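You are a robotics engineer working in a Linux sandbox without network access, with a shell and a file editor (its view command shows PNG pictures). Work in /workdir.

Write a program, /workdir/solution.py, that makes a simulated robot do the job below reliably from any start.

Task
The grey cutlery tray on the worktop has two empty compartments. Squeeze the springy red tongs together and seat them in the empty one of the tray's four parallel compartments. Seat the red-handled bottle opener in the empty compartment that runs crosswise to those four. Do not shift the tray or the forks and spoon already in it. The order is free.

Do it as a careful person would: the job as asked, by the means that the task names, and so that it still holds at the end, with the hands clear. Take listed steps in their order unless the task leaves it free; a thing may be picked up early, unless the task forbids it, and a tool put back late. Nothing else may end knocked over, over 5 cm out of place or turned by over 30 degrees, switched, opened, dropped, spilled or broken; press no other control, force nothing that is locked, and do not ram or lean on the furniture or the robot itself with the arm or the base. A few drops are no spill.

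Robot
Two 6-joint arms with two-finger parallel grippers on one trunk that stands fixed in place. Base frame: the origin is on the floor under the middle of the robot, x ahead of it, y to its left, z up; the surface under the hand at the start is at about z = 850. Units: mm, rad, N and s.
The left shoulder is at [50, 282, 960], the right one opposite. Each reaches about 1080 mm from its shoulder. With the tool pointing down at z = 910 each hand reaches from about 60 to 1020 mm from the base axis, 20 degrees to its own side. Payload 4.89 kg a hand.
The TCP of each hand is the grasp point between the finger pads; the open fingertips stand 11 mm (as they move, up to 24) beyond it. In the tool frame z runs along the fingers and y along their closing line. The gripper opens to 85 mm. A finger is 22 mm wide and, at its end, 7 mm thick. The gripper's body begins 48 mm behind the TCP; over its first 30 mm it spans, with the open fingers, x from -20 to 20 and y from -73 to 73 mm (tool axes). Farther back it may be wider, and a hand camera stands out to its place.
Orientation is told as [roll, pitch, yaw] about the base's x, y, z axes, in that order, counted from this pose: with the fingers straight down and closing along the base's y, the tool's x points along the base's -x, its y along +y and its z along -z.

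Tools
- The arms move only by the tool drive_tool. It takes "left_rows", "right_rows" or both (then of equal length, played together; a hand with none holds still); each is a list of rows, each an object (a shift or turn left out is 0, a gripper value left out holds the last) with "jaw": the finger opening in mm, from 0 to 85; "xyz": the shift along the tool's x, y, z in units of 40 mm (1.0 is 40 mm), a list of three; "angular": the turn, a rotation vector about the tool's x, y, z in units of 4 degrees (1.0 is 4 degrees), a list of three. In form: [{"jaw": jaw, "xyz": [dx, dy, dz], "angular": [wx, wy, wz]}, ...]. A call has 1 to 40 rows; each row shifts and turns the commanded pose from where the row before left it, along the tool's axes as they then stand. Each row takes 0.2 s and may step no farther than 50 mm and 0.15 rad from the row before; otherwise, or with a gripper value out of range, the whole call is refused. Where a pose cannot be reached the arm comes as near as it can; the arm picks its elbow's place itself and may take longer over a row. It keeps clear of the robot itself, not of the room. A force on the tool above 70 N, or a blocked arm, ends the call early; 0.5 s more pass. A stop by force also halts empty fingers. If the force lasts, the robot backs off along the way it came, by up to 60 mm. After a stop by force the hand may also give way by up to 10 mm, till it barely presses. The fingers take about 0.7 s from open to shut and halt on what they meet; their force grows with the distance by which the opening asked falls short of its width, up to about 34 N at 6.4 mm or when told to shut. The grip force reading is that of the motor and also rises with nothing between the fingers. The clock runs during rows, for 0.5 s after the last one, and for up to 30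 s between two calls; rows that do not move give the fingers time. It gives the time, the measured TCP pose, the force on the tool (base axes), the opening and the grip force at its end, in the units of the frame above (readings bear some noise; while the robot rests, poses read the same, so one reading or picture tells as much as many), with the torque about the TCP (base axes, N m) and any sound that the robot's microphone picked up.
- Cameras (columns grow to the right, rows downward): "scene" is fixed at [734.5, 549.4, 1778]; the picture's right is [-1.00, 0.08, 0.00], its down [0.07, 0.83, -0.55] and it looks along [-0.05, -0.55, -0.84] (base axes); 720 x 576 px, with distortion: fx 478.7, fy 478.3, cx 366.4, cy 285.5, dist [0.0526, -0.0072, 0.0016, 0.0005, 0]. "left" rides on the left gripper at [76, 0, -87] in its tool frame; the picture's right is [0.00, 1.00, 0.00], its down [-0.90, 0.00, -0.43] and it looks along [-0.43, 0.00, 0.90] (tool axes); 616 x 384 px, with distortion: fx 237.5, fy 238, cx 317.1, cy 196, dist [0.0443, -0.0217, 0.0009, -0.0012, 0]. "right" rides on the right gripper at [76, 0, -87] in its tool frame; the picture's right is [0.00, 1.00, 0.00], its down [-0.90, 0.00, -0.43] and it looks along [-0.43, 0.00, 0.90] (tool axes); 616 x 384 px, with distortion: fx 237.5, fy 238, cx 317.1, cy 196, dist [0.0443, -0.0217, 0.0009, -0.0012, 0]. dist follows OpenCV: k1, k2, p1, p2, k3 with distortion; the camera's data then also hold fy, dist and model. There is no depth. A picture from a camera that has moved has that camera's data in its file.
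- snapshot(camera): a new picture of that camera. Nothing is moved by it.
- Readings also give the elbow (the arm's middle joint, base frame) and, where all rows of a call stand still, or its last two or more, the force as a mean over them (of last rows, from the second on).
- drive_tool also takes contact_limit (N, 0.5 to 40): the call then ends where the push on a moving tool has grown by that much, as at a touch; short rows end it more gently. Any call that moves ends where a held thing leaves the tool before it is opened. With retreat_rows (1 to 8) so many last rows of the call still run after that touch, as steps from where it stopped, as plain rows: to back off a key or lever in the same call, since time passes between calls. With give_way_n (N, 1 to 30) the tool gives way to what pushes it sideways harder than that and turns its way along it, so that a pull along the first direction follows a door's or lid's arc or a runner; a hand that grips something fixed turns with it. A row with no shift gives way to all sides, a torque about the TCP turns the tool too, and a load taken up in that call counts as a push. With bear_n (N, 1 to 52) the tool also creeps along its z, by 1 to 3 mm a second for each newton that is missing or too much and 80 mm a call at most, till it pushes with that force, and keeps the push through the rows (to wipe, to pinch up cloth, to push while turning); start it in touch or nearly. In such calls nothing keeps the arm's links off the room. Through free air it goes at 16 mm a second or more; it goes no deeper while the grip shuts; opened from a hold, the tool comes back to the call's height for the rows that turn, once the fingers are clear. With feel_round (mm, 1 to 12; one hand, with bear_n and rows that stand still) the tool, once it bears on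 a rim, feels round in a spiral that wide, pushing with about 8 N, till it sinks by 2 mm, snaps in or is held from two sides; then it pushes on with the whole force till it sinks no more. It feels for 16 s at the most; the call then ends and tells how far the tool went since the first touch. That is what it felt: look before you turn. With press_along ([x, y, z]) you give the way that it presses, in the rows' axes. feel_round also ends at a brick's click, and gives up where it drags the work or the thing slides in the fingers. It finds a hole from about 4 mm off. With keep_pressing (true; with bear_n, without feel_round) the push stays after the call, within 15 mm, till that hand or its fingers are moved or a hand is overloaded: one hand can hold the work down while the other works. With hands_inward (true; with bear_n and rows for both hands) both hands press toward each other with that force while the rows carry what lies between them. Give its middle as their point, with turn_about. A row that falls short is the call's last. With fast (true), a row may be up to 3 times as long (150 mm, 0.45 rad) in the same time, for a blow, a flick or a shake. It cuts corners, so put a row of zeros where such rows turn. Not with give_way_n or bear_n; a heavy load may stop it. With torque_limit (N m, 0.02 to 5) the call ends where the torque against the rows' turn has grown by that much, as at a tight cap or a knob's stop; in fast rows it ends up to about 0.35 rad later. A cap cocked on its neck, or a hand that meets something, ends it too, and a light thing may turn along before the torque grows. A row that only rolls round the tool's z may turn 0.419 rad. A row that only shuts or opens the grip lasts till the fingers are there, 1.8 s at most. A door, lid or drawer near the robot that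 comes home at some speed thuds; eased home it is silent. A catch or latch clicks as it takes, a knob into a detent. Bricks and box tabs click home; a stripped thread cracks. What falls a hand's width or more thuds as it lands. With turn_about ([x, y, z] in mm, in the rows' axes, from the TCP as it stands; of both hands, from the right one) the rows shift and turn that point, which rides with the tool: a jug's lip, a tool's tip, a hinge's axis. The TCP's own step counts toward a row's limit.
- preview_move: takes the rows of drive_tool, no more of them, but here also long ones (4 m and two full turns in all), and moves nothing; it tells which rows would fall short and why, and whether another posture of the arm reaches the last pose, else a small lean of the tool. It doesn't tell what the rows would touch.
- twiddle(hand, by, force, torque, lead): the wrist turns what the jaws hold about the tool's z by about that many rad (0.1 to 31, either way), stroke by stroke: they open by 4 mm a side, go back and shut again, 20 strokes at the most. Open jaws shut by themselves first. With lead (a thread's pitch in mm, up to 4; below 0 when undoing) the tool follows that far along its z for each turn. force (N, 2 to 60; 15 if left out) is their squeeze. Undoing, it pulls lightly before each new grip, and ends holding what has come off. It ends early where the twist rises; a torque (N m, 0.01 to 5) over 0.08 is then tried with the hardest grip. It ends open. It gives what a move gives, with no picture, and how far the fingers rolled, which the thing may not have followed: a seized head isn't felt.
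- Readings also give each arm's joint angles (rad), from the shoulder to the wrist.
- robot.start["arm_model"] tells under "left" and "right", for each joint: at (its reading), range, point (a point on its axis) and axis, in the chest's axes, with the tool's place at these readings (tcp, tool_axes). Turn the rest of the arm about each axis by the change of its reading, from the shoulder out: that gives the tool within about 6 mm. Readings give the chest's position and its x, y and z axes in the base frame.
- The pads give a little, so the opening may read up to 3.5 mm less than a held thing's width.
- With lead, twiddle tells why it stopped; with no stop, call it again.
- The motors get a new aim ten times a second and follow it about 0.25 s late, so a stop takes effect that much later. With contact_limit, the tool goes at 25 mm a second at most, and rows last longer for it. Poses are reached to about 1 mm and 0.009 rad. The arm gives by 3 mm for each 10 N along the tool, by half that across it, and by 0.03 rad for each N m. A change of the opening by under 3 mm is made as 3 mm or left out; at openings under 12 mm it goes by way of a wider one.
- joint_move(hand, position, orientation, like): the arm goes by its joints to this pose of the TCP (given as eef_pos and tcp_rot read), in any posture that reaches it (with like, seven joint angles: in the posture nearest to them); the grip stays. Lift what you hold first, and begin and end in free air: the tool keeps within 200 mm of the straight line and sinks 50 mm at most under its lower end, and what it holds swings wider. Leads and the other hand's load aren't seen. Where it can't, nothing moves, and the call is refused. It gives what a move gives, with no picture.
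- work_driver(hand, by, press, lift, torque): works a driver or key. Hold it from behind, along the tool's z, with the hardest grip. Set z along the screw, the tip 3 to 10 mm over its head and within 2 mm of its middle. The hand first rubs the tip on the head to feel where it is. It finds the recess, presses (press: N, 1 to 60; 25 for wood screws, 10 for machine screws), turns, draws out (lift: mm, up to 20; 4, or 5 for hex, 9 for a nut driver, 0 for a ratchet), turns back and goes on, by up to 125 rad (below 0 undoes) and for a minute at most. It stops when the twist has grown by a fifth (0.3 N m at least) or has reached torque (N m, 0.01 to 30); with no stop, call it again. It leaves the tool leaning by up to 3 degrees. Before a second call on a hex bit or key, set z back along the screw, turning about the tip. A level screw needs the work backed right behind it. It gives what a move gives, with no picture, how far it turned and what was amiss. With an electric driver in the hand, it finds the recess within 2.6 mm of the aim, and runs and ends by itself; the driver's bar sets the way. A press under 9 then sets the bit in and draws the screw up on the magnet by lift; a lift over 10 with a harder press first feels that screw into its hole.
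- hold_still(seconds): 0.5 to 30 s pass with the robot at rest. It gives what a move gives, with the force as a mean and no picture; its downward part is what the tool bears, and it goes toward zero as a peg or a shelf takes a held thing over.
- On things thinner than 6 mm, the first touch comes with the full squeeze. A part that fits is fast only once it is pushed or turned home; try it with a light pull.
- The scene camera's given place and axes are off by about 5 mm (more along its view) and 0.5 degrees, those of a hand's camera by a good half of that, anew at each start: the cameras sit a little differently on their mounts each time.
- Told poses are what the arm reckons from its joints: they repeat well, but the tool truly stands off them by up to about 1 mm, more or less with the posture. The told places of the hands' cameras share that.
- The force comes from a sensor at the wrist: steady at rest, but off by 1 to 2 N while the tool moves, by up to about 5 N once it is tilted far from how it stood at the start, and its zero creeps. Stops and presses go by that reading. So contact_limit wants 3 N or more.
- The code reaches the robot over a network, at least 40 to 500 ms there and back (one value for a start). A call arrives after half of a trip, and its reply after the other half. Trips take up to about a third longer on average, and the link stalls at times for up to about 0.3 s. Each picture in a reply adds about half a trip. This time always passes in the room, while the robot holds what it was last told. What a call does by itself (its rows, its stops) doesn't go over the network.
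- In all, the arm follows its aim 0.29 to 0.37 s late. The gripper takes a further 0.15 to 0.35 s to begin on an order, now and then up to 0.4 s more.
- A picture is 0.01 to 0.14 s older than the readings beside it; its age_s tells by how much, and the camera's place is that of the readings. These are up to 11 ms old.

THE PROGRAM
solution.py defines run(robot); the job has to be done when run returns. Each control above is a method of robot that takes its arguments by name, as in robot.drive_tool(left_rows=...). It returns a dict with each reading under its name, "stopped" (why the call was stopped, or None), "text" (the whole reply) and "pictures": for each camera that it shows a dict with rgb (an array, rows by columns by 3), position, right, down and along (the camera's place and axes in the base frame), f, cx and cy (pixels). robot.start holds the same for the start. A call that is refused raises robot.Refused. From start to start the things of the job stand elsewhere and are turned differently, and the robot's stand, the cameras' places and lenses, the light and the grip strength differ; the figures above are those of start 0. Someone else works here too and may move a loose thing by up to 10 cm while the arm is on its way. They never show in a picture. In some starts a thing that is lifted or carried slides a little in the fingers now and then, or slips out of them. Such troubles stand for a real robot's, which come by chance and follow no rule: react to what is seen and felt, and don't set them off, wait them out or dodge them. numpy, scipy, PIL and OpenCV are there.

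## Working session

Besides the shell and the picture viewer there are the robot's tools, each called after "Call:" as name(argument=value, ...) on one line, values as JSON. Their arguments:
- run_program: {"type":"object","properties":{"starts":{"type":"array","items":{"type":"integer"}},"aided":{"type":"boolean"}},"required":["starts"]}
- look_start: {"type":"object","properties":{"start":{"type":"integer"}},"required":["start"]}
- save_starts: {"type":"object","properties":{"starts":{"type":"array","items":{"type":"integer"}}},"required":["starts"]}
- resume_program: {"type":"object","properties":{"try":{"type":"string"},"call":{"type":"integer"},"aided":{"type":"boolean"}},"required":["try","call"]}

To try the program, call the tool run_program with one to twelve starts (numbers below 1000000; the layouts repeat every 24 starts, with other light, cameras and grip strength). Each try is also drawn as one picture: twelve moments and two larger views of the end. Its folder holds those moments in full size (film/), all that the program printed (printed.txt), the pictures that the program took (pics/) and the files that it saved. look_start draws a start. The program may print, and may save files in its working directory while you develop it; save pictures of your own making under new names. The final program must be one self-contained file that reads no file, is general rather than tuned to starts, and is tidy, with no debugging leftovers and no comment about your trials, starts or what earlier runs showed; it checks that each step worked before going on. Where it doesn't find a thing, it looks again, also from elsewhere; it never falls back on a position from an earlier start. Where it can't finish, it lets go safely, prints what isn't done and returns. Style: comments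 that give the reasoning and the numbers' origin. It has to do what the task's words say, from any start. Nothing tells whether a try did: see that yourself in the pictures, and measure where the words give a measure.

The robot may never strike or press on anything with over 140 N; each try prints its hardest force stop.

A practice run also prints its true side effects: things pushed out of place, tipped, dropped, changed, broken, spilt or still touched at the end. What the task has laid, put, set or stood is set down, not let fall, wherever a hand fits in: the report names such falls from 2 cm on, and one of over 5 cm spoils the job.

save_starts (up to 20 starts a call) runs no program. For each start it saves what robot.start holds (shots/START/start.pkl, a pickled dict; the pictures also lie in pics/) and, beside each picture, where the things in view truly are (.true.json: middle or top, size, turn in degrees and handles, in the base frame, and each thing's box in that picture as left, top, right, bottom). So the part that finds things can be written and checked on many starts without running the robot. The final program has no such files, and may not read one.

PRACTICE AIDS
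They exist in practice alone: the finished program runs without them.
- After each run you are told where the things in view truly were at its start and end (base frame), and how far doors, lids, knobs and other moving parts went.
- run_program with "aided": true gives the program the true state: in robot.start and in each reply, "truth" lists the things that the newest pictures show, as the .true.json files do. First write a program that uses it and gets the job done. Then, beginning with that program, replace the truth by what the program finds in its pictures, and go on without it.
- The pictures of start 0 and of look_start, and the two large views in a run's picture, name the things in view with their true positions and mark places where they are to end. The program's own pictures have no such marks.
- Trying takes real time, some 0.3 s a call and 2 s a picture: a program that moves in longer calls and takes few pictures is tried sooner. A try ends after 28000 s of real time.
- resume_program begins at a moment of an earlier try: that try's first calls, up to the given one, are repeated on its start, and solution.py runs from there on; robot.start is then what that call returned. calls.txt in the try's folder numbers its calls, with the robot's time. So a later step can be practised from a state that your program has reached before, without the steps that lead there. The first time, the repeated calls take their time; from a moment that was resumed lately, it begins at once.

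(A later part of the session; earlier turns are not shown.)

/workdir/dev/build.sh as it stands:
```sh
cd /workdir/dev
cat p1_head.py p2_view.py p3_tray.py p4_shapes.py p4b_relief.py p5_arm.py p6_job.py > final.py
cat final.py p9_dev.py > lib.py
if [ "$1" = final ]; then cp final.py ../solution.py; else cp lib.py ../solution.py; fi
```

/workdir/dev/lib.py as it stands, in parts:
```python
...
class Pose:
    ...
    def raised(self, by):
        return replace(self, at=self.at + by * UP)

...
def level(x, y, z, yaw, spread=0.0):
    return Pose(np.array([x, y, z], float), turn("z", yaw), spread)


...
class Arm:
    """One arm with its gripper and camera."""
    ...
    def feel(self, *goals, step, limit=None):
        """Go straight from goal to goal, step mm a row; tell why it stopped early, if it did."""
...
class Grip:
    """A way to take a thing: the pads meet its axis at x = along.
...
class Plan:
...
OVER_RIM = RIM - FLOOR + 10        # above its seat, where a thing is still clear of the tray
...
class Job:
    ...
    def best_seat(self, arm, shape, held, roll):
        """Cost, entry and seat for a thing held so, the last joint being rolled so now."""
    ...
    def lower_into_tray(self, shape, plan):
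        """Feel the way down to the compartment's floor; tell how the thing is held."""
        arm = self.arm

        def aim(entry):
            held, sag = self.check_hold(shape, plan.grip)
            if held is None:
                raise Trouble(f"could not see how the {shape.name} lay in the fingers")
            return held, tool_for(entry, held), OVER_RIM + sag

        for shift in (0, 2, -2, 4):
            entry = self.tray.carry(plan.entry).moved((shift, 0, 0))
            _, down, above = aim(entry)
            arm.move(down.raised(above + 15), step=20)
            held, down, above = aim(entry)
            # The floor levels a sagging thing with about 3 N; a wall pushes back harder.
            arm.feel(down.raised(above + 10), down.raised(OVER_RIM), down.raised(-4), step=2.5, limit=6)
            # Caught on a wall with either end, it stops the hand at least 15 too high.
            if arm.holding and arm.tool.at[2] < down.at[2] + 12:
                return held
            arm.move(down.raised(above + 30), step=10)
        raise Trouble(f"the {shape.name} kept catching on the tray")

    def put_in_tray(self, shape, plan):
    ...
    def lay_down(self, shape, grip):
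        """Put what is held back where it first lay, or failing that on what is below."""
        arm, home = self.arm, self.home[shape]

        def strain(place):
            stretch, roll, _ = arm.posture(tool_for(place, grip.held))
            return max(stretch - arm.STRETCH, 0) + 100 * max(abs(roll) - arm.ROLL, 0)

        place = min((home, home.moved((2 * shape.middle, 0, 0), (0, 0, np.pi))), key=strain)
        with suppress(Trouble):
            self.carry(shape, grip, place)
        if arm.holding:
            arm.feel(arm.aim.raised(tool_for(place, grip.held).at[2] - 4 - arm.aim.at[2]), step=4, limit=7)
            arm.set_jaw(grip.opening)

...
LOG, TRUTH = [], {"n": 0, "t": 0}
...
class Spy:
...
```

```bash
cd /workdir/dev; cat p1_head.py p2_view.py p3_tray.py
```

```text
"""Seat the tongs and the bottle opener in the cutlery tray.

Units are mm, rad and N; places are in the base frame unless said otherwise.
"""
from contextlib import suppress
from dataclasses import dataclass, replace

import cv2
import numpy as np
from scipy.ndimage import gaussian_filter1d, map_coordinates, uniform_filter1d
from scipy.optimize import least_squares
from scipy.spatial import KDTree
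from scipy.spatial.transform import Rotation

TABLE = 850.0                      # worktop height, from the robot's description
UP = np.array([0.0, 0.0, 1.0])

# The tray's measures, in its own frame: origin in the middle, y along the four
# parallel compartments and toward the crosswise one.
TRAY_HALF = (138.6, 173.7)         # outline of the rim
RIM, DIVIDER_TOP, FLOOR = TABLE + 50, TABLE + 46.2, TABLE + 4
LANE_PITCH = 68.0                  # dividers stand at x = -68, 0 and 68
CROSS_DIVIDER = 105.0
LANE_ENDS = (-170.0, 104.0)        # inner length of a parallel compartment: 274
CROSS_MIDDLE, CROSS_HALF_LENGTH = 138.0, 135.0


class Trouble(Exception):
    """A step did not work; the message says what was seen or felt."""


class NotFound(Trouble):
    """Something was looked for everywhere, in vain."""


def heading(angle):
    """Level unit vector at this angle from the base's x."""
    return np.array([np.cos(angle), np.sin(angle), 0.0])


def wrap(angle):
    return (angle + np.pi) % (2 * np.pi) - np.pi


def turn(axis, angle):
    return Rotation.from_euler(axis, angle).as_matrix()


def box(xs, ys, zs):
    return np.array([(x, y, z) for x in xs for y in ys for z in zs], float)


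@dataclass(frozen=True)
class Pose:
    """A frame: its origin and its axes (as columns). Spread is the tongs' opening."""
    at: np.ndarray
    axes: np.ndarray
    spread: float = 0.0

    def outer(self, points):
        return np.asarray(points, float) @ self.axes.T + self.at

    def inner(self, points):
        return (np.asarray(points, float) - self.at) @ self.axes

    def carry(self, pose):
        """A pose given in this frame, told in the base frame."""
        return Pose(self.outer(pose.at), self.axes @ pose.axes, pose.spread)

    def relate(self, pose):
        """A pose given in the base frame, told in this frame."""
        return Pose(self.inner(pose.at), self.axes.T @ pose.axes, pose.spread)

    def moved(self, shift=(0, 0, 0), spin=(0, 0, 0), spread=0.0):
        """Shifted and turned along its own axes."""
        return Pose(self.outer(shift), self.axes @ Rotation.from_rotvec(spin).as_matrix(),
                    self.spread + spread)

    def raised(self, by):
        return replace(self, at=self.at + by * UP)

    @property
    def yaw(self):
        return np.arctan2(self.axes[1, 0], self.axes[0, 0])


def level(x, y, z, yaw, spread=0.0):
    return Pose(np.array([x, y, z], float), turn("z", yaw), spread)


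# ---------------------------------------------------------------- pictures

def fingertip_reach(opening):
    """How far the fingertips stand beyond the TCP: 11 open, 24 shut, on a 57 mm link."""
    return np.sqrt(57.0 ** 2 - (opening / 2 - 5) ** 2) - 32.5


def gripper_solids(opening):
    """Convex lumps, in the tool frame, that cover the gripper as its camera sees it."""
    inner, tip = opening / 2, fingertip_reach(opening)
    solids = [box((-38, 38), (-38, 38), (-80, -69))]
    for side in (-1, 1):
        pad = box((-11, 11), (inner, inner + 12), (tip - 38, tip))
        knuckle = box((-14, 14), (inner, inner + 32), (tip - 56, tip - 35))
        link = np.vstack([box((-20, 20), (inner + 1, inner + 14), (tip - 50, tip - 39)),
                          box((-20, 20), (7, 20), (-80,))])
        crank = np.vstack([box((-14, 14), (inner + 14, inner + 32), (tip - 50,)),
                           box((-14, 14), (30, 73), (-85,))])
        solids += [solid * (1, side, 1) for solid in (pad, knuckle, link, crank)]
    return solids


class View:
    """One picture with its camera. Mount is that camera's (shared) correction."""

    def __init__(self, picture, mount=None, tool=None, opening=0.0):
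        self.origin = np.array(picture["position"], float)
        self.axes = np.array([picture[k] for k in ("right", "down", "along")], float)
        self.focal = np.array([picture["f"], picture.get("fy", picture["f"])])
        self.centre = np.array([picture["cx"], picture["cy"]])
        self.dist = np.array(picture.get("dist", np.zeros(5)), float)
        self.mount = np.zeros(6) if mount is None else mount
        rgb = cv2.GaussianBlur(picture["rgb"].astype(np.float32), (0, 0), 0.6)
        self.luma = rgb.mean(axis=2)
        light = np.log(self.luma + 10)
        self.detail = light - cv2.GaussianBlur(light, (0, 0), 3)
        self.clear = np.ones(self.luma.shape, np.float32)
        if tool is not None:
            self._mask_gripper(tool, opening)
        self._measure_red(rgb)

    def _mask_gripper(self, tool, opening):
        for solid in gripper_solids(opening):
            local = (tool.outer(solid) - self.eye()) @ self.axes.T
            pixels = local[:, :2] / np.maximum(local[:, 2:], 5) * self.focal + self.centre
            cv2.fillConvexPoly(self.clear, cv2.convexHull(pixels.astype(np.int32)), 0)
        # 7 px more cover the mount's 3 mm of play at the fingers' distance.
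        self.clear = cv2.erode(self.clear, np.ones((15, 15), np.uint8))

    def _measure_red(self, rgb):
        # Worktop and tray are near grey, so the pale pixels tell the colour cast.
        top, bottom = rgb.max(axis=2), rgb.min(axis=2)
        pale = (bottom > 0.65 * top) & (bottom > 60) & (top < 250)
        if pale.sum() > 500:
            rgb = rgb / np.median(rgb[pale] / self.luma[pale][:, None], axis=0)
        r, g, b = np.moveaxis(rgb, 2, 0)
        # Wood, teapot and labels are brown or orange (green well over blue). The
        # measure is linear, so that blur leaves its edges where they are.
        self.redness = np.maximum(r - g - 1.5 * np.maximum(g - b, 0), 0).astype(np.float32)
        self.red = np.clip((self.redness / (r + 20) - 0.15) / 0.2, 0, 1).astype(np.float32)

    def eye(self, mount=None):
        mount = self.mount if mount is None else mount
        return self.origin + mount[:3] @ self.axes

    def project(self, points, mount=None):
        mount = self.mount if mount is None else mount
        axes = Rotation.from_rotvec(mount[3:]).as_matrix() @ self.axes
        local = (np.asarray(points, float) - self.eye(mount)) @ axes.T
        depth = np.maximum(local[..., 2], 1e-3)
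        x, y = np.clip(local[..., 0] / depth, -9, 9), np.clip(local[..., 1] / depth, -9, 9)
        k1, k2, p1, p2 = self.dist[:4]
        r2 = np.minimum(x * x + y * y, 2.6)    # the lens model holds to the corners only
        gain = 1 + k1 * r2 + k2 * r2 * r2
        bent = np.stack([x * gain + 2 * p1 * x * y + p2 * (r2 + 2 * x * x),
                         y * gain + p1 * (r2 + 2 * y * y) + 2 * p2 * x * y], axis=-1)
        return bent * self.focal + self.centre

    @staticmethod
    def sample(image, pixels):
        """Values at these pixels; 0 outside the picture."""
        return map_coordinates(image, [pixels[..., 1], pixels[..., 0]], order=1)

    def sees(self, pixels):
        return self.sample(self.clear, pixels) > 0.99

    def from_above(self, image, frame, xs, ys):
        """The image laid on the frame's x-y plane, indexed [x, y]."""
        grid = np.stack(np.meshgrid(xs, ys, [0.0], indexing="ij"), axis=-1)[:, :, 0]
        return cv2.remap(image, self.project(frame.outer(grid)).astype(np.float32), None,
                         cv2.INTER_LINEAR)


def profiles(view, image, pixels, normals, span):
    """The image across a line, every half pixel, averaged 1 px to both sides along it."""
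    steps = np.arange(-span, span + 0.25, 0.5)
    across = pixels[:, None] + steps[:, None] * normals[:, None]
    along = (normals[:, ::-1] * (1, -1))[:, None]
    values = np.mean([view.sample(image, across + k * along) for k in (-1, 0, 1)], axis=0)
    return steps, values, view.sees(across)


def best_peaks(steps, response, seen, span):
    """Offset and height of each row's peak, the nearer ones being preferred."""
    inner = response[:, 1:-1]
    usable = (inner >= response[:, :-2]) & (inner > response[:, 2:]) & (np.abs(steps[1:-1]) <= span)
    usable &= uniform_filter1d(seen.astype(float), 7, axis=1)[:, 1:-1] > 0.99
    k = (inner * usable / (1 + (steps[1:-1] / span) ** 2)).argmax(axis=1)
    rows = np.arange(len(k))
    before, peak, after = (response[rows, k + i] for i in range(3))
    between = 0.25 * (after - before) / np.maximum(2 * peak - before - after, 1e-6)
    return steps[k + 1] + np.clip(between, -0.25, 0.25), peak * usable[rows, k]


# ---------------------------------------------------------------- the tray

def tray_lines():
    """(from, to, is_rim): the dividers' bright tops, and the rim's outline clockwise."""
    (w, h), top = TRAY_HALF, DIVIDER_TOP
    lines = [((k * LANE_PITCH, -160, top), (k * LANE_PITCH, 95, top), False) for k in (-1, 0, 1)]
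    lines.append(((-125, CROSS_DIVIDER, top), (125, CROSS_DIVIDER, top), False))
    for s in (-1, 1):                          # stopping short of the round corners
        lines.append(((s * w, s * 158, RIM), (s * w, -s * 158, RIM), True))
        lines.append(((-s * 123, s * h, RIM), (s * 123, s * h, RIM), True))
    return [(np.array(a), np.array(b), is_rim) for a, b, is_rim in lines]


def tray_walls():
    """Points along the tops of the dividers and of the rim, which is 9 wide."""
    def dots(half):
        return np.linspace(-half, half, 120)

    walls = [box(np.arange(-1, 2) * LANE_PITCH, np.linspace(*LANE_ENDS, 100), (DIVIDER_TOP,)),
             box(dots(TRAY_HALF[0]), (CROSS_DIVIDER,), (DIVIDER_TOP,))]
    for w, h in np.add(TRAY_HALF, [[-3], [6]]):
        walls += [box((-w, w), dots(h), (RIM,)), box(dots(w), (-h, h), (RIM,))]
    return np.vstack(walls)


def search_tray(views):
    """Rough tray poses, best first: its lines are slid over the views laid flat."""
    cell, middle = 3.0, np.array([650.0, 0.0, RIM - 2])
    span = np.arange(-540, 541, cell)          # all that both arms reach
    size = len(span)
    flat = []
    for view in views:
        light = np.log(view.luma + 10)
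        ridge = cv2.morphologyEx(light, cv2.MORPH_TOPHAT, np.ones((5, 5), np.uint8))
        flat.append([view.from_above(cv2.blur(image, (2, 2), anchor=(0, 0)), level(*middle, 0), span, span)
                     for image in (light, ridge, view.clear)])
    found = []
    for degrees in range(0, 180, 2):
        spin = cv2.getRotationMatrix2D(((size - 1) / 2,) * 2, -degrees, 1.0)
        step, line = np.zeros((2, 2, size, size), np.float32), np.zeros((2, size, size), np.float32)
        for images in flat:
            light, ridge, clear = (cv2.warpAffine(i, spin, (size, size)) for i in images)
            clear = cv2.erode(clear, np.ones((5, 5), np.uint8)) > 0.99
            for axis in (0, 1):
                rise = (np.roll(light, -1, axis) - np.roll(light, 1, axis)) * clear
                thin = (ridge - np.maximum(np.roll(ridge, 2, axis), np.roll(ridge, -2, axis))) * clear
                # Capped, so that one hard edge can't stand in for all the lines.
                step[axis, 0] = np.maximum(step[axis, 0], np.clip(-rise / 0.25, 0, 1))
                step[axis, 1] = np.maximum(step[axis, 1], np.clip(rise / 0.25, 0, 1))
                line[axis] = np.maximum(line[axis], np.clip(thin / 0.08, 0, 1))
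        for flip in (1, -1):
            score = 0
            for a, b, is_rim in tray_lines():
                axis = int(a[1] == b[1])
                centre = flip * (a + b)[:2] / 2
                image = step[axis, int(centre[axis] > 0)] if is_rim else line[axis]
                mean = uniform_filter1d(image, int(np.linalg.norm(b - a) / cell), axis=1 - axis)
                score = score + np.roll(mean, tuple(-np.round(centre / cell).astype(int)), (0, 1))
            i, j = np.unravel_index(score.argmax(), score.shape)
            yaw = np.radians(degrees)
            x, y, _ = level(*middle, yaw).outer([span[i], span[j], 0])
            found.append((score[i, j], level(x, y, 0, yaw + (flip < 0) * np.pi)))
    poses = []
    for _, pose in sorted(found, key=lambda item: -item[0]):
        if all(abs(wrap(pose.yaw - other.yaw)) > 0.1 for other in poses):
            poses.append(pose)
    return poses


def match_tray(view, tray, span):
    """Points of the tray's lines, the pixels where they show, the lines' normals,
    and how many points were looked for."""
    matches, sought = [], 0
    for a, b, is_rim in tray_lines():
        outward = np.cross(UP, b - a)
        if is_rim and (tray.inner(view.eye()) - a) @ outward > 0:
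            continue                           # from outside, the wall shows below the rim
        points = np.linspace(a, b, 32)
        pixels = view.project(tray.outer(points))
        normals = np.gradient(pixels, axis=0)[:, ::-1] * (1, -1)
        normals /= np.linalg.norm(normals, axis=1, keepdims=True) + 1e-9
        aside = view.project(tray.outer(points + outward / 100)) - pixels
        normals *= np.sign((normals * aside).sum(axis=1, keepdims=True))
        steps, light, seen = profiles(view, view.luma, pixels, normals, span + 4)
        if is_rim:
            response = 2 * gaussian_filter1d(light, 1.5, axis=1, order=1)
        else:
            # A 2.5 mm top looks wider from near by; the filter's width goes with it.
            width = np.clip(1.2 * view.focal[0] / (view.eye()[2] - a[2]), 1.0, 3.0) * 2
            response = -width ** 2 * gaussian_filter1d(light, width, axis=1, order=2)
        offset, height = best_peaks(steps, response, seen, span)
        visible = view.sees(pixels)
        good = visible & (height > (0.03 if is_rim else 0.012) * light.mean(axis=1))
        sought += visible.sum()
        matches.append(np.hstack([points, pixels + offset[:, None] * normals, normals])[good])
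    matches = np.vstack(matches)
    return matches[:, :3], matches[:, 3:5], matches[:, 5:], sought


def fit_tray(views, tray, calibrate=False):
    """The tray's pose from its lines, and the share of them that fit within 1 px.

    With calibrate, the views are of one camera, and its mount is corrected too:
    seen from several sides, the tray agrees with itself only for the true mount.
    """
    mount = views[0].mount.copy() if calibrate else None
    play = np.repeat([2.0, 0.004], 3)          # how far off a hand camera is said to be
    for span in (9, 5, 3, 2):
        matches = [match_tray(view, tray, span) for view in views]
        if sum(len(points) for points, *_ in matches) < 30:
            return tray, 0.0

        def misses(x):
            pose = tray.moved((x[0], x[1], 0), (0, 0, x[2] / 200))
            trial = x[3:] * play if calibrate else None
            return np.concatenate([((view.project(pose.outer(points), trial) - pixels) * normals).sum(axis=1)
                                   for view, (points, pixels, normals, _) in zip(views, matches)])

        # Neighbouring points err alike, so all count as fewer than they are.
        first = np.r_[0, 0, 0, mount / play] if calibrate else np.zeros(3)
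        x = least_squares(lambda x: np.r_[misses(x), x[:3] / 30, x[3:] * 0.7], first,
                          loss="soft_l1", f_scale=0.5).x
        share = (np.abs(misses(x)) < 1).sum() / max(sum(m[3] for m in matches), 100)
        tray = tray.moved((x[0], x[1], 0), (0, 0, x[2] / 200))
        if calibrate:
            mount = views[0].mount[:] = x[3:] * play
    return tray, share


def find_tray(views):
    """The best fitting of the likeliest rough poses, and its share."""
    return max((fit_tray(views, pose) for pose in search_tray(views)[:3]), key=lambda fit: fit[1])


def lane_middle(index):
    return (index - 1.5) * LANE_PITCH


def lane_clutter(views, tray):
    """Contrast along each parallel compartment's floor; steel glints, bare plastic doesn't."""
    clutter = np.full(4, np.nan)
    for index in range(4):
        floor = tray.moved((lane_middle(index), np.mean(LANE_ENDS), FLOOR + 8))
        xs, ys = np.arange(-16.0, 17), np.arange(-100.0, 101)
        for view in views:
            light = np.log(view.from_above(view.luma, floor, xs, ys) + 10)
            seen = view.from_above(view.clear, floor, xs, ys).min(axis=0) > 0.99
            eye = floor.inner(view.eye())
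            # The 34 mm of wall must leave the floor's middle in sight.
            if seen.mean() > 0.6 and abs(eye[0]) * 34 / eye[2] < 25:
                along = np.abs(light - np.median(light[:, seen], axis=1, keepdims=True))
                detail = np.abs(along - cv2.blur(along, (15, 1)))[:, seen]
                clutter[index] = np.fmax(clutter[index], np.percentile(detail, 95))
    return clutter
```

```bash
cd /workdir/dev; cat p4_shapes.py p4b_relief.py p5_arm.py
```

```text
# ---------------------------------------------------------------- the two red things

def rings(stations):
    """Points of a body of revolution about x, from (x, radius) pairs."""
    angles = np.linspace(0, 2 * np.pi, 12, endpoint=False)
    return np.array([(x, r * np.cos(a), r * np.sin(a)) for x, r in stations for a in angles])


class Tongs:
    """Frame: origin on the hinge at half height, x toward the tips, z along the hinge.
    Spread is how far each arm is turned from where the spring holds it.
    The measures are the tongs' own, taken from close pictures."""
    name = "tongs"
    rest_height = 15.0                         # the hinge pin is 30 long
    ends, middle = (-10.0, 262.0), 126.0
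    # Where they are best held. Their balance lies farther out, but here the seated tongs
    # are 33 wide, and a compartment's walls let the fingers open to no more than 38.
    waist = 98.0
    held_spread, seated_spread = -0.131, -0.033    # tips together; tips on a compartment's walls
    anchors = ((90, 18), (90, -18), (40, 0))   # red for sure, so a search can start there
    SLEEVE, PADDLE = (18.2, 159.5), (206.1, 260.0)     # the red stretches of an arm

    @classmethod
    def half_width(cls, x, spread=0.0):
        """From the middle to an arm's outer face; the arms are 3 thick."""
        return np.interp(x, cls.SLEEVE + cls.PADDLE, (9.9, 25.9, 30.3, 35.6)) + spread * x

    @classmethod
    def on_arms(cls, xs, spread, aside=0.0):
        ys = cls.half_width(xs, spread) - 1.5 + aside
        return np.vstack([np.c_[xs, side * ys, 0 * xs] for side in (1, -1)])

    @classmethod
    def parts(cls, spread):
        """Convex pieces that are red: two sleeves, two paddles, the cap on the hinge."""
        sleeve = [(x, 7) for x in cls.SLEEVE]
        paddle = list(zip((206.1, 222, 238, 249, 257, 260), (3, 10, 13, 12, 7, 2)))
        arm = [np.vstack([box((x,), cls.half_width(x) - np.array([0, 3]), (-h, h)) for x, h in stations])
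               @ turn("z", spread).T for stations in (sleeve, paddle)]
        cap = rings([(12, 7.5), (14.5, 7.5)])[:, ::-1]
        return arm + [part * (1, -1, 1) for part in arm] + [cap]

    @classmethod
    def template(cls, spread):
        """Points that are red, and points beside them that are not."""
        red = np.r_[np.arange(22, 158, 7), np.arange(212, 256, 5)]
        steel = np.r_[np.arange(172, 200, 4), 270, 276]
        return cls.on_arms(red, spread), np.vstack([
            cls.on_arms(red, spread, 13), cls.on_arms(red[red > 70], spread, -13), cls.on_arms(steel, spread)])


class Opener:
    """Frame: origin in its middle, x toward the steel loop, z across the loop's plane.
    The measures are the opener's own, taken from close pictures."""
    name = "bottle opener"
    rest_height = 11.5
    ends, middle = (-70.0, 70.0), 0.0
    waist = -10.0                              # on the handle, near the balance
    held_spread = seated_spread = 0.0
    anchors = ((-25, 0), (-50, 0))
    HANDLE = ((-70, 5.0), (-61, 9.8), (-38, 11.3), (19, 7.7))

    @staticmethod
    def half_width(x, spread=0.0):
        return np.where(np.asarray(x) < 25, 11.3, 21.0)    # the handle; the loop

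    @classmethod
    def parts(cls, spread):
        return [rings(cls.HANDLE)]

    @staticmethod
    def template(spread):
        along = np.arange(-62, 16, 6)
        return box(along, (-5.5, 0, 5.5), (0,)), np.vstack([
            box(along, (-18, 18), (0,)), box((-84, -78, 27, 33), (-8, -4, 0, 4, 8), (0,))])


def search_shape(view, shape, height):
    """The level pose at this height whose template best covers red, and that score."""
    cell, reach = 2.0, 300                     # every template is shorter than reach
    corner = np.array([200.0, -950.0]) - reach
    xs, ys = np.arange(0, 900 + 2 * reach, cell), np.arange(0, 1900 + 2 * reach, cell)
    frame = level(*corner, height, 0)
    # Closing fills the white glints on the red; what isn't seen counts as half red.
    red = cv2.morphologyEx(view.red, cv2.MORPH_CLOSE, np.ones((3, 3), np.uint8)) * view.clear
    red, clear = (view.from_above(image, frame, xs, ys) for image in (red, view.clear))
    border = int(reach / cell)
    seeds = np.argwhere(red[border:-border, border:-border] > 0.5) + border
    if len(seeds) < 20:
        return None, 0.0
    seeds = seeds[::len(seeds) // 600 + 1]
    thick = cv2.dilate(red, np.ones((2, 2), np.uint8)) + 0.3 * (1 - clear)
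    on, off = shape.template(0.0)
    best = (0.0, None)
    for yaw in np.radians(np.arange(0, 360, 2)):
        for anchor in shape.anchors:
            def cover(image, points):
                steps = np.round((points - (*anchor, 0)) @ turn("z", yaw).T / cell).astype(int)
                return image[seeds[:, :1] + steps[:, 0], seeds[:, 1:] + steps[:, 1]].mean(axis=1)
            score = cover(thick, on) - 1.5 * cover(red, off)
            if score.max() > best[0]:
                place = level(*(corner + cell * seeds[score.argmax()]), height, yaw)
                best = (score.max(), place.moved((-anchor[0], -anchor[1], 0)))
    return best[1], best[0]


def match_outline(view, shape, pose, span):
    """Like match_tray, for the outline of the red parts. Points are told as a part's
    two corners and a share, so that they follow the tongs' spread."""
    parts = shape.parts(pose.spread)
    shown = [view.project(pose.outer(part)).astype(np.float32) for part in parts]
    hulls = [cv2.convexHull(pixels, returnPoints=False)[:, 0] for pixels in shown]
    rows, first = [], 0
    for index, (pixels, hull) in enumerate(zip(shown, hulls)):
        others = [shown[k][hulls[k]] for k in range(len(parts)) if k != index]
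        for i, j in zip(hull, np.roll(hull, -1)):
            edge = pixels[j] - pixels[i]
            length = np.linalg.norm(edge)
            count = int(min(length, 600) / 3 + 0.7)
            for share in (np.arange(count) + 0.5) / max(count, 1):
                at = pixels[i] + share * edge
                if all(cv2.pointPolygonTest(o, (float(at[0]), float(at[1])), True) < -2 for o in others):
                    rows.append((first + i, first + j, share, *at, edge[1] / length, -edge[0] / length))
        first += len(pixels)
    rows = np.array(rows).reshape(-1, 7)
    rows = rows[view.sees(rows[:, 3:5])]
    if not len(rows):
        return rows, 0
    steps, redness, seen = profiles(view, view.redness, rows[:, 3:5], rows[:, 5:], span + 3)
    offset, height = best_peaks(steps, -2 * gaussian_filter1d(redness, 1.2, axis=1, order=1), seen, span)
    rows[:, 3:5] += offset[:, None] * rows[:, 5:]
    return rows[height > max(0.25 * np.percentile(height, 75), 2.0)], len(rows)


def fit_shape(views, shape, pose, play, spans=(12, 7, 4, 2.5)):
    """Pose fitted to the red outline, and the share of the outline that fits.

    Play tells how far the first guess may be off along and about its x, y, z and
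    in spread; where it is 0, that value is known.
    """
    play = np.array(play, float)
    guess, x = pose, np.zeros(8)               # the eighth is the blur's widening, in px

    def posed(x):
        return guess.moved(x[:3] * play[:3], x[3:6] * play[3:6], x[6] * play[6])

    for span in spans:
        matches = [match_outline(view, shape, posed(x), span) for view in views]
        if sum(len(rows) for rows, _ in matches) < 15:
            return pose, 0.0

        def misses(x):
            trial = posed(x)
            corners = trial.outer(np.vstack(shape.parts(trial.spread)))
            result = []
            for view, (rows, _) in zip(views, matches):
                a, b = corners[rows[:, 0].astype(int)], corners[rows[:, 1].astype(int)]
                a, b = view.project(a), view.project(b)
                result.append(((a + rows[:, 2:3] * (b - a) - rows[:, 3:5]) * rows[:, 5:]).sum(axis=1) + 0.4 * x[7])
            return np.concatenate(result)

        x = least_squares(lambda x: np.r_[misses(x), x], x, loss="soft_l1", f_scale=0.7, max_nfev=25).x
    return posed(x), (np.abs(misses(x)) < 1.5).sum() / max(sum(n for _, n in matches), 30)



def steel_glints(views, pose):
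    """Fine contrast all over the place where the opener's loop would lie."""
    loop = pose.outer(box(np.arange(30, 70, 2), np.arange(-20, 21, 2), (0,)))
    return np.mean([np.median(np.abs(view.sample(view.detail * view.clear, view.project(loop)))) for view in views])


def sight(views, shape, expected):
    """The thing's pose from several views, however it lies, and the share that fits."""
    guesses = [expected] if expected else []
    for view in views:
        for ground in (TABLE, RIM - 10):       # on the worktop, or sagging across the tray
            pose, score = search_shape(view, shape, ground + shape.rest_height)
            if score > 0.3:
                guesses.append(pose)
    if not guesses:
        return None, 0.0
    springy = shape is Tongs
    play = (10, 10, 20, 0.2 * springy, 0.2, 0.1, 0.02 * springy)
    pose, share = max((fit_shape(views, shape, guess, play) for guess in guesses), key=lambda fit: fit[1])
    if shape is Opener:
        # The handle looks much the same from either end; the loop tells them apart.
        reverse = pose.moved((-51, 0, 0), (0, 0, np.pi))
        if steel_glints(views, reverse) > steel_glints(views, pose):
            pose, share = fit_shape(views, shape, reverse, play)
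    # Pictures tell height less well than the worktop does, if that is what it lies on.
    flat = level(*pose.at[:2], TABLE + shape.rest_height, pose.yaw)
    if np.abs(flat.inner(pose.outer(box((shape.waist, shape.middle), (0,), (0,))))[:, 2]).max() < 9:
        flat, flat_share = fit_shape(views, shape, flat, (10, 10, 0, 0, 0, 0.1, 0))
        if flat_share > share - 0.15:
            return flat, flat_share
    return pose, share


def fit_held_tongs(view, taken, along):
    """How far tongs taken at x = along have slid and tipped, and the share that fits.

    Between flat pads they can do nothing else. Either way they stay in the middle
    columns of the picture, and only the rows where red begins and ends change.
    """
    middle = int(view.project(taken.outer((along, 0, 0)))[0])
    seen = np.cumprod(view.clear[:, middle - 14:middle + 15].min(axis=1))      # down to the fingers
    red = view.red[:, middle - 14:middle + 15].max(axis=1) * seen
    # Between two rows, this rises by the red rows less those that aren't.
    tally = np.r_[0, np.cumsum(2 * red - seen)]
    slides, tips = np.meshgrid(np.arange(-15, 15.1, 0.25), np.radians(np.arange(-15, 50, 0.5)))
    cos, sin = np.cos(tips)[..., None], np.sin(tips)[..., None]
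    score = 0
    for part in Tongs.parts(taken.spread)[:2]:                                 # one arm tells all
        x, y, z = np.broadcast_arrays(part[:, 0] + slides[..., None] - along, part[:, 1], part[:, 2])
        rows = view.project(taken.outer(np.stack([along + x * cos + z * sin, y, z * cos - x * sin], axis=-1)))[..., 1]
        first, last = (np.interp(row + 0.5, np.arange(len(tally)), tally) for row in (rows.min(-1), rows.max(-1)))
        score = score + last - first
    # Among poses that look alike, the least moved is the likeliest.
    best = np.argmax(score - (slides / 8) ** 2 - (tips / 0.15) ** 2)
    return slides.flat[best], tips.flat[best], score.flat[best] / max(red.sum(), 40)


# ---------------------------------------------------------------- what stands in the way

class Relief:
    """Heights around a place, from views of it taken from three sides.

    A level plane is swept up through the views; each detail of one view lies at
    the height where the others show the same. That finds rims and edges, even a
    glass's, and they are what a hand meets on its way down.
    """
    CELL = 2.0
    SPAN = np.arange(-260, 261, CELL)

    def __init__(self, views, shape, pose, tray):
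        self.frame = level(*pose.outer((shape.waist, 0, 0))[:2], TABLE, 0)
        points = np.vstack([self._sweep(view, [other for other in views if other is not view]) for view in views])
        points = self.frame.outer(points[points[:, 2] > 15])       # shadows and stains lie lower
        x, y, _ = pose.inner(points).T
        own = (np.abs(y) < shape.half_width(x) + 10) & (np.abs(x - shape.middle) < np.ptp(shape.ends) / 2 + 20)
        # The tray is known better than it is seen from here.
        over_tray = (np.abs(tray.inner(points)[:, :2]) < np.add(TRAY_HALF, 8)).all(axis=1)
        points = points[~own & ~over_tray]
        # A rim gives a row of points, a chance likeness only a few.
        neighbours = KDTree(points).query_ball_point(points, 8, return_length=True)
        self.points = np.vstack([points[neighbours >= 8], tray.outer(tray_walls())])

    def room(self, tool, opening):
        """The least gap that the gripper leaves, coming down along its fingers to this pose."""
        x, y, z = tool.inner(self.points).T
        back = fingertip_reach(opening) - z                        # from the fingertips
        # A finger is 7 thick at its end and 13 at the pad's root; the knuckles stand out
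        # 20 more. The linkage is 40 deep, and the round base begins 69 behind the TCP.
        half_y = opening / 2 + np.interp(back, (0, 35, 46, 70), (7, 13, 32, 36))
        half_x = np.interp(back, (35, 50), (11, 20))
        to_fingers = np.max([np.abs(x) - half_x, np.abs(y) - half_y, -back], axis=0)
        to_base = np.maximum(np.hypot(x, y) - 42, z + 69)
        return min(to_fingers.min(), to_base.min())

    def _sweep(self, view, others):
        def flat(view, image):
            return view.from_above(image, self.frame, self.SPAN, self.SPAN)

        def mean(image):
            return cv2.blur(image, (7, 7))

        # Red is left out: one arm of the tongs is too easily taken for the other.
        clear = flat(view, view.clear * (cv2.dilate(view.red, np.ones((7, 7), np.uint8)) < 0.5))
        detail, eye = flat(view, view.detail), self.frame.inner(view.eye())
        others = [(flat(other, other.detail), flat(other, other.clear), self.frame.inner(other.eye()))
                  for other in others]
        power = mean(detail ** 2)
        heights, scores = np.arange(0, 121, 3.0), []
        for height in heights:
            worst = np.where(mean(clear) > 0.99, 1.0, -1.0)
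            for other_detail, other_clear, other_eye in others:
                # Where a ray through this plane lands on the worktop for the other eye.
                near, far = 1 - height / eye[2], 1 - height / other_eye[2]
                shift = (eye * (1 - near) - other_eye * (1 - far) + self.SPAN[0] * (near - far)) / far / self.CELL
                warp = np.array([[near / far, 0, shift[1]], [0, near / far, shift[0]]])
                seen, there = (cv2.warpAffine(image, warp, detail.shape, flags=cv2.INTER_LINEAR | cv2.WARP_INVERSE_MAP)
                               for image in (other_detail, other_clear))
                likeness = 2 * mean(detail * seen) / (power + mean(seen ** 2) + 0.02 ** 2)
                worst = np.minimum(worst, np.where(mean(there) > 0.99, likeness, -1))
            scores.append(worst)
        scores = np.array(scores)
        best = heights[scores.argmax(axis=0)]
        sure = (scores.max(axis=0) > 0.6) & (detail ** 2 > power)
        sure &= scores.max(axis=0) > np.where(np.abs(heights[:, None, None] - best) > 12, scores, -1).max(axis=0) + 0.1
        cells = np.argwhere(sure)
        ground = np.c_[self.SPAN[cells], np.zeros(len(cells))]
        return ground + (eye - ground) * (best[sure] / eye[2])[:, None]


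# ---------------------------------------------------------------- the arms

class Arm:
    """One arm with its gripper and camera."""

    # From the arm model: upper arm and forearm add up to 817, the last joint rolls
    # +-3.025. A little is kept in hand of both.
    STRETCH, ROLL = 810.0, 2.99
    STILL = {"xyz": [0.0, 0.0, 0.0]}

    def __init__(self, robot, side):
        self.robot, self.side = robot, side
        self.sign = 1 if side == "left" else -1
        self.mount = np.zeros(6)
        self._read(robot.start)
        # Rows add to the commanded pose, not to the measured one, so it is kept here.
        self.aim = self.tool
        self.jaw = None

    def _read(self, reply):
        def reading(name):
            return np.array(reply[f"{self.side}_{name}"], float)

        axes = Rotation.from_euler("xyz", reading("tcp_rot")).as_matrix() @ np.diag([-1.0, 1.0, -1.0])
        self.tool = Pose(reading("eef_pos"), axes)
        self.opening = float(reading("grip_width"))

    def posture(self, tool):
        """Shoulder-to-wrist distance, the last joint's angle, and the way the arm points.

        The lengths are the arm model's: its foot, the wrist's 134 mm offset from the
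        arm's plane, the 100 mm wrist link, and 242 mm from there to the TCP.
        """
        x, _, z = tool.axes.T
        wrist = tool.at - 242 * z - (60, 420 * self.sign, 960)
        swing = np.arcsin(min(134 / np.hypot(*wrist[:2]), 1))
        azimuth = np.arctan2(wrist[1], wrist[0]) + self.sign * swing
        link = np.cross(z, heading(azimuth + np.pi / 2))
        link /= np.linalg.norm(link)
        span = wrist - 100 * link
        roll = np.arctan2(-x @ np.cross(link, z), -x @ link)
        return np.hypot(span @ heading(azimuth), span[2]), roll, heading(azimuth)

    def nearest(self, tool):
        """This pose, drawn in and turned back as far as the arm's limits ask."""
        for _ in range(4):
            stretch, roll, outward = self.posture(tool)
            tool = Pose(tool.at - max(stretch - self.STRETCH, 0) * outward,
                        turn("z", np.clip(roll, -self.ROLL, self.ROLL) - roll) @ tool.axes)
        return tool

    def brought_to(self, tool, x, y, z):
        """This pose at another place, with the last joint rolled just as far."""
        roll = self.posture(tool)[1]
        tool = replace(tool, at=np.array([x, y, z]))
        for _ in range(3):
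            tool = replace(tool, axes=turn("z", wrap(roll - self.posture(tool)[1])) @ tool.axes)
        return tool

    def _path(self, start, goal, step):
        # The hand turns the way that doesn't lead through the last joint's stop.
        roll = self.posture(goal)[1] - self.posture(start)[1]
        twist = roll + wrap(goal.yaw - start.yaw - roll)
        lean = Rotation.from_matrix((turn("z", twist) @ start.axes).T @ goal.axes).as_rotvec()
        count = int(max(np.linalg.norm(goal.at - start.at) / step,
                        (abs(twist) + np.linalg.norm(lean)) / min(step / 100, 0.12))) + 1
        return [self.nearest(Pose(start.at + t * (goal.at - start.at),
                                  turn("z", t * twist) @ start.axes).moved(spin=t * lean))
                for t in np.arange(1, count + 1) / count]

    def _drive(self, rows, **options):
        try:
            reply = self.robot.drive_tool(**{f"{self.side}_rows": rows}, **options)
        except self.robot.Refused as refusal:
            raise Trouble(f"the {self.side} arm refused a move: {refusal}") from refusal
        self._read(reply)
        return reply["stopped"]

    def feel(self, *goals, step, limit=None):
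        """Go straight from goal to goal, step mm a row; tell why it stopped early, if it did."""
        path = [self.aim]
        for goal in goals:
            path += self._path(path[-1], self.nearest(goal), step)
        steps = [a.relate(b) for a, b in zip(path, path[1:])]
        rows = [{"xyz": (s.at / 40).tolist(),
                 "angular": (Rotation.from_matrix(s.axes).as_rotvec(degrees=True) / 4).tolist()}
                for s in steps] + [self.STILL] * 2      # time to settle for a picture
        options = {"contact_limit": limit} if limit else {}
        stopped = None
        while rows and not stopped:
            stopped, rows = self._drive(rows[:40], **options), rows[40:]
            self.aim = self.tool
        if not stopped and np.linalg.norm(self.tool.at - path[-1].at) > 6:
            stopped = "it fell short"
        if not stopped:
            self.aim = path[-1]
        return stopped

    def move(self, *goals, step=36):
        """Go through free air."""
        stopped = self.feel(*goals, step=step)
        if stopped:
            raise Trouble(f"the {self.side} arm was stopped: {stopped}")

    def rise(self, height):
        if self.aim.at[2] < height - 1:
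            self.move(self.aim.raised(height - self.aim.at[2]))

    def set_jaw(self, opening):
        if opening != self.jaw:
            self.jaw = opening
            self._drive([{"jaw": float(opening)}] + [self.STILL] * 3)

    @property
    def holding(self):
        """Told to shut, yet held apart; the squeezed tongs are 10 wide at least."""
        return self.jaw == 0 and self.opening > 5

    def view(self, picture):
        return View(picture, self.mount, self.tool, self.opening)

    def look(self):
        return self.view(self.robot.snapshot(camera=self.side)["pictures"][self.side])


def pointing_down(x, y, z, camera_side):
    """Tool pose with the fingers straight down and the camera toward that heading."""
    return level(x, y, z, camera_side).moved(spin=(np.pi, 0, 0))
```

```bash
cd /workdir; cat dev/p9_dev.py; cat runs/018_start5/notes.txt | cut -c1-220 | head -120
```

```text
# ---- development only
import pickle
LOG, TRUTH = [], {"n": 0, "t": 0}
_run = run


class Spy:
    def __init__(s, robot):
        s.r, s.start, s.t, s.n, s.Refused = robot, robot.start, 0, 0, robot.Refused
        s.take(robot.start)

    def take(s, d):
        for t in d.get("truth", []) or []:
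            if "centre" in t:
                TRUTH[t["name"]] = t
        s.t = d.get("t", s.t)
        TRUTH["t"], TRUTH["n"] = s.t, s.n
        if "left_eef_pos" in d:
            TRUTH["d"] = {x: y for x, y in d.items() if x != "pictures"}

    def __getattr__(s, k):
        def call(**a):
            d = getattr(s.r, k)(**a)
            s.n += 1
            s.take(d)
            LOG.append(("call", s.n, k, {x: y for x, y in d.items() if x != "pictures"}))
            return d
        return call


def fmt(v):
    if isinstance(v, Pose):
        return fmt(v.at) + fmt(np.degrees(Rotation.from_matrix(v.axes).as_euler("xyz"))) + (f"s{v.spread:.3f}" if v.spread else "")
    if isinstance(v, np.ndarray):
        return "[" + " ".join(f"{x:.1f}" if abs(v).max() > .5 or not v.any() else f"{x:.3f}" for x in v) + "]"
    if isinstance(v, (tuple, list)):
        return " ".join(fmt(x) for x in v)
    return f"{v:.2f}" if isinstance(v, (float, np.floating)) else str(v)[:70]


def tr(shape):
    t = TRUTH.get(shape.name)
    return f"T{t['centre']} {t['yaw']} {t.get('tilt')}" if t else ""


def note(tag, *a, **k):
    LOG.append(("note", TRUTH["n"], tag, dict(k, truth=dict(TRUTH))))
    open("notes.txt", "a").write(f"{TRUTH['n']} t{TRUTH['t']:.0f} {tag} {fmt(a)}\n")


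def after(owner, name, show):
    old = owner[name] if isinstance(owner, dict) else getattr(owner, name)

    def new(*a, **k):
        try:
            r = old(*a, **k)
        except Trouble as e:
            if not getattr(e, "told", 0):
                note("TROUBLE", name, str(e))
                e.told = 1
            raise
        show(r, *a, **k)
        return r
    owner.__setitem__(name, new) if isinstance(owner, dict) else setattr(owner, name, new)


def P(p):
    return p and (p.at, p.axes, p.spread)


def rd(arm, k):
    return np.array(TRUTH["d"][arm.side + "_" + k])


G = globals()
after(G, "sight", lambda r, v, sh, e: note("sight", sh.name[:3], r, tr(sh), shape=sh.name, pose=P(r[0]), mount=v[0].mount.copy()))
after(G, "fit_held_tongs", lambda r, v, t, al: note("held", r[0], np.degrees(r[1]), r[2], tr(Tongs), taken=P(t), r=r))
after(G, "fit_tray", lambda r, v, t, calibrate=False: (calibrate or len(v) == 1) and note("tray", r[0].at[:2], np.degrees(r[0].yaw), r[1]))
after(Job, "survey", lambda r, j: note("survey", j.arm.side, j.tray.at[:2], np.degrees(j.tray.yaw), j.lane, j.arm.mount[:3], np.degrees(j.arm.mount[3:]), tray=P(j.tray)))
after(Job, "confirm", lambda r, j, sh, p: note("confirm", p.relate(r).at[:2], np.degrees(p.relate(r).yaw)))
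after(Job, "is_seated", lambda r, j, sh, p: r and note("seated", j.tray.relate(p)))
after(Job, "plan", lambda r, j, sh, p, v, least_room: r and note("plan", r.arm.side, r.grip.along, r.grip.tool, r.grip.opening, "room", Relief(v, sh, p, j.tray).room(p.carry(r.grip.tool), r.grip.opening), r.seat))
after(Job, "lower_into_tray", lambda r, j, sh, pl: note("lowered", "dz", j.arm.tool.at[2] - tool_for(j.tray.carry(pl.entry), r).at[2], j.tray.at[:2], np.degrees(j.tray.yaw), tray=P(j.tray)))
for _n in ("pick", "lay_down", "put_in_tray", "check_hold"):
    after(Job, _n, lambda r, *a, _n=_n: _n == "lay_down" and note(_n))
after(Arm, "set_jaw", lambda r, a, o: o < 37 and note("jaw", o, a.opening, float(rd(a, "gripper_force")), rd(a, "contact_force")))
after(Arm, "feel", lambda r, a, *g, step, limit=None: r and note("stop", limit, a.tool.at, r[:40], rd(a, "contact_force")))


def run(robot):
    try:
        _run(Spy(robot))
    finally:
        pickle.dump(LOG, open("log.pkl", "wb"))
8 t19 tray [563.9 -38.6] 85.00 0.93
8 t19 survey right [563.9 -38.6] 85.00 3 [0.4 0.6 -7.4] [-0.315 0.031 0.022]
14 t33 sight ton [517.1 -258.0 865.0][0.0 0.0 -84.2] 0.99 T[545.0, -383.0, 865.0] -84.0 0
14 t33 plan right 98.00 [92.7 0.0 17.3][180.0 -17.2 0.0] 54 room 79.50 [102.0 93.0 869.0][0.0 0.0 -90.0]s-0.033
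17 t49 confirm [-0.7 -0.0] 0.02
19 t55 confirm [1.3 -0.5] 0.02
20 t58 jaw 0 12.70 45.10 [-0.6 -1.6 2.6]
22 t60 held 0.00 20.50 0.96 T[527.0, -382.0, 990.0] -92.0 24
24 t63 held -0.75 20.00 0.96 T[494.0, -375.0, 1048.0] -57.0 23
26 t68 tray [564.1 -39.2] 84.96 0.79
27 t68 held 0.50 20.50 0.97 T[644.0, 50.0, 1047.0] -21.0 23
29 t70 held -0.75 25.50 0.97 T[602.0, 59.0, 983.0] -21.0 26
30 t78 stop 6 [574.8 67.3 956.2] stopped in row 35 (right hand): the forc [-0.2 -0.2 -1.2]
32 t81 held -1.00 25.00 0.96 T[604.0, 59.0, 1011.0] -21.0 25
34 t82 held -3.25 27.50 0.96 T[603.0, 59.0, 993.0] -22.0 27
35 t90 stop 6 [577.6 65.6 960.3] stopped in row 33 (right hand): the forc [0.1 0.1 -1.5]
37 t93 held -2.50 27.00 0.96 T[606.0, 58.0, 1015.0] -21.0 27
39 t94 held -2.50 27.00 0.96 T[602.0, 59.0, 998.0] -21.0 27
40 t102 stop 6 [575.4 67.2 960.3] stopped in row 33 (right hand): the forc [-0.1 -0.9 -1.2]
42 t104 held -4.75 28.50 0.96 T[600.0, 59.0, 1012.0] -22.0 28
44 t106 held -5.25 28.50 0.96 T[607.0, 57.0, 1001.0] -22.0 28
45 t114 stop 6 [582.8 64.7 963.6] stopped in row 34 (right hand): the forc [-0.3 -0.4 -1.0]
46 t117 TROUBLE lower_into_tray the tongs kept catching on the tray
47 t117 held -4.50 28.50 0.96 T[608.0, 57.0, 1016.0] -21.0 28
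49 t120 held -5.50 28.00 0.96 T[493.0, 45.0, 1064.0] -49.0 28
52 t137 stop 7 [528.1 -349.3 884.4] stopped in row 16 (right hand): the forc [-0.1 -0.4 2.0]
53 t139 lay_down 
61 t154 sight ton [517.0 -251.1 865.0][0.0 0.0 -83.9] 0.99 T[546.0, -376.0, 865.0] -84.0 0
61 t154 plan right 98.00 [92.7 0.0 17.3][180.0 -17.2 0.0] 54 room 76.35 [102.0 93.0 869.0][0.0 0.0 -90.0]s-0.033
64 t169 confirm [-0.8 -0.2] 0.02
66 t176 confirm [1.3 -0.7] 0.03
67 t178 jaw 0 12.70 44.90 [0.4 -1.1 2.9]
69 t180 held 0.50 -1.00 0.99 T[529.0, -378.0, 1002.0] -92.0 0
71 t183 held 0.75 0.00 0.99 T[497.0, -370.0, 1004.0] -56.0 0
73 t188 tray [564.0 -39.2] 84.93 0.83
74 t188 held 0.50 -1.00 0.99 T[647.0, 49.0, 1001.0] -20.0 0
76 t190 held -1.25 1.50 0.99 T[605.0, 58.0, 938.0] -21.0 3
77 t198 stop 6 [574.6 66.6 888.8] stopped in row 33 (right hand): the forc [-0.5 -0.6 0.8]
77 t198 lowered dz 2.51 [564.0 -39.2] 84.93
79 t203 stop 3 [573.8 62.3 889.3] stopped in row 7 (right hand): the force [-0.4 -0.5 -1.0]
80 t205 jaw 36 35.60 0.10 [-0.7 -0.2 -0.1]
89 t224 sight ton [481.0 74.8 875.4][0.7 0.4 -6.7]s-0.038 0.98 T[608.0, 70.0, 869.0] -9.0 0
89 t224 seated [106.3 92.8 875.4][0.7 0.4 -91.6]s-0.038
97 t248 tray [564.8 -37.1] 84.77 0.88
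97 t248 survey left [564.8 -37.1] 84.77 3 [1.3 2.2 3.5] [-0.002 0.270 0.096]
103 t262 sight bot [547.9 398.9 861.5][0.0 0.0 -124.3] 0.98 T[548.0, 397.0, 862.0] -124.0 0
103 t262 plan left -10.00 [-10.0 0.0 16.4][180.0 0.0 0.0] 37 room 66.25 [0.0 138.0 865.5][0.0 0.0 180.0]
106 t274 confirm [-1.6 0.0] -0.13
108 t281 confirm [-2.6 -0.2] 0.17
109 t284 jaw 0 20.80 44.90 [0.300 0.100 0.500]
111 t289 stop None [474.4 409.1 1020.5] stopped in row 14 (left hand): the held  [0.3 0.0 0.6]
111 t289 TROUBLE put_in_tray the left arm was stopped: stopped in row 14 (left hand): the held thin
119 t302 sight bot [470.7 385.7 861.5][0.0 0.0 -74.7] 0.99 T[471.0, 383.0, 862.0] -74.0 0
119 t302 plan left -10.00 [-10.0 0.0 16.4][180.0 0.0 0.0] 37 room 167.79 [0.0 138.0 865.5][0.0 0.0 180.0]
122 t318 confirm [-1.4 -0.3] 0.32
124 t324 confirm [-2.6 -0.5] 0.24
125 t327 jaw 0 20.80 44.80 [0.4 -0.7 -0.3]
129 t335 tray [564.1 -37.4] 84.96 0.84
132 t348 stop 6 [428.2 -15.4 881.2] stopped in row 9 (left hand): the force  [0.5 -0.5 1.1]
132 t348 lowered dz -0.65 [564.1 -37.4] 84.96
133 t350 jaw 29 28.90 0.00 [2.0 0.0 1.7]
142 t368 sight bot [427.6 -10.8 861.5][0.0 0.0 -95.4] 0.99 T[427.0, -13.0, 866.0] -95.0 0
142 t368 seated [14.5 138.3 861.5][0.0 0.0 179.6]
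148 t382 sight ton [480.1 76.3 875.0][1.3 0.6 -6.8]s-0.037 0.98 T[607.0, 70.0, 869.0] -9.0 0
148 t382 seated [105.9 93.7 875.0][1.3 0.6 -91.8]s-0.037
```

```bash
cd /workdir; cat dev/calls.py | head -30; python dev/calls.py 018_start5 27 31 right | cut -c1-330; echo; grep -n -B4 -A8 TROUBLE runs/018_start10/notes.txt | cut -c1-200
```

```text
import pickle,sys,numpy as np
r,a,b=sys.argv[1],int(sys.argv[2]),int(sys.argv[3])
side=sys.argv[4] if len(sys.argv)>4 else 'right'
for e in pickle.load(open(f'/workdir/runs/{r}/log.pkl','rb')):
    if e[0]=='call' and a<=e[1]<=b:
        d=e[3];T={t['name']:t for t in d.get('truth',[]) or [] if 'centre' in t}
        g=lambda k:d.get(side+'_'+k)
        o=f"{e[1]} {e[2][:5]} "
        if 't' in d:o+=f"t{d['t']} {g('eef_pos')} {g('tcp_rot')} q7 {g('joint angles')[-1]} w{g('grip_width')} g{g('gripper_force')} F{g('contact_force')} M{g('moment')} {d.get('stopped') or ''} {d.get('sound','')}"
        for k in('tongs',):
            if k in T:o+=f" T{T[k]['centre']} {T[k]['yaw']} {T[k]['tilt']}"
        print(o)
27 snaps  T[644.0, 50.0, 1047.0] -21.0 23
28 drive t70.1 [572.5, 67.4, 1015.3] [0.0, 0.3, 2.915] q7 -2.29 w12.7 g44.3 F[-0.2, -0.6, -1.3] M[0.11, 0.03, 0.04]   T[602.0, 59.0, 983.0] -21.0 26
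29 snaps  T[602.0, 59.0, 983.0] -21.0 26
30 drive t77.9 [574.8, 67.3, 956.2] [-0.005, 0.305, 2.911] q7 -2.288 w12.7 g45.0 F[-0.2, -0.2, -1.2] M[0.04, 0.02, 0.0] stopped in row 35 (right hand): the force on the tool changed by as much as was asked; the commanded pose now lies on the row's line, as far along as the tool got  T[605.0, 59.0, 925.0] -21.0 25
31 drive t80.8 [574.1, 67.4, 1042.8] [0.004, 0.3, 2.915] q7 -2.288 w12.7 g44.8 F[-0.4, -0.6, -1.4] M[0.09, -0.02, 0.0]   T[604.0, 59.0, 1011.0] -21.0 25

3-14 t37 sight ton [643.9 -603.5 865.0][0.0 0.0 136.1] 0.98 T[541.0, -527.0, 865.0] 136.0 0
4-14 t37 plan right 98.00 [92.7 0.0 17.3][180.0 -17.2 0.0] 54 room 77.83 [102.0 93.0 869.0][0.0 0.0 -90.0]s-0.033
5-17 t50 confirm [0.251 0.009] -0.09
6-18 t56 stop 5 [581.1 -541.8 895.9] stopped in row 25 (right hand): the forc [-0.500 -0.400 0.300]
7:19 t59 TROUBLE pick something was in the way to the tongs
8-27 t75 sight ton [708.8 -628.6 865.0][0.0 0.0 144.8] 0.96 T[596.0, -568.0, 865.0] 145.0 0
9-33 t89 sight ton [708.8 -628.6 865.0][0.0 0.0 144.7] 0.97 T[596.0, -568.0, 865.0] 145.0 0
10-33 t89 plan right 98.00 [92.7 0.0 17.3][180.0 -17.2 0.0] 54 room 28.38 [102.0 93.0 869.0][0.0 0.0 -90.0]s-0.033
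11-36 t101 confirm [0.289 -0.151] -0.02
12-38 t108 confirm [1.3 -0.2] 0.06
13-39 t111 jaw 0 12.80 30.70 [-0.8 -0.3 2.8]
14-41 t113 held 0.50 -1.00 0.99 T[606.0, -553.0, 1001.0] 137.0 0
15-43 t115 held 0.75 -1.50 1.00 T[642.0, -557.0, 1003.0] 144.0 0
```

```bash
cd /workdir/dev; python - <<'E'
import re
s=open('p6_job.py').read()
s=s.replace("""            # The floor levels a sagging thing with about 3 N; a wall pushes back harder.
            arm.feel(down.raised(above + 10), down.raised(OVER_RIM), down.raised(-4), step=2.5, limit=6)""","""            # The floor levels a sagging thing against the pads' friction, with 3 to 7 N.
            arm.feel(down.raised(above + 10), down.raised(OVER_RIM), down.raised(-4), step=2.5, limit=9)""")
s=s.replace("step=4, limit=7)","step=4, limit=14)")
open('p6_job.py','w').write(s)
E
sh build.sh
cat > r1.py <<'E'

def run(robot):
    robot = Spy(robot)
    print(robot.start.keys())
    j = Job.__new__(Job)
    st = dict(robot.start)
    if "right_eef_pos" not in st:
        robot.start = robot.hold_still(seconds=0.5)
    j.arms = [Arm(robot, s) for s in ("right", "left")]
    j.arm = a = j.arms[0]
    a.jaw = 0
    a.mount[:] = np.r_[0.4, 0.6, -7.4, np.radians([-0.315, 0.031, 0.022])]
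    j.tray = level(564.1, -39.2, 0, np.radians(84.96)); j.lane = 3
    j.last_seen = {}; j.set_down = set(); j.surveyed = {a}
    g = Grip(Tongs, 98., 0, 0.3, 0, True)
    _, e, s = j.best_seat(a, Tongs, g.held, -2.29)
    j.carry = lambda *x: None
    j.put_in_tray(Tongs, Plan(a, g, e, s))
    pickle.dump(LOG, open("log.pkl", "wb"))
E
cat lib.py r1.py > ../solution.py
```

```text
(no output)
```

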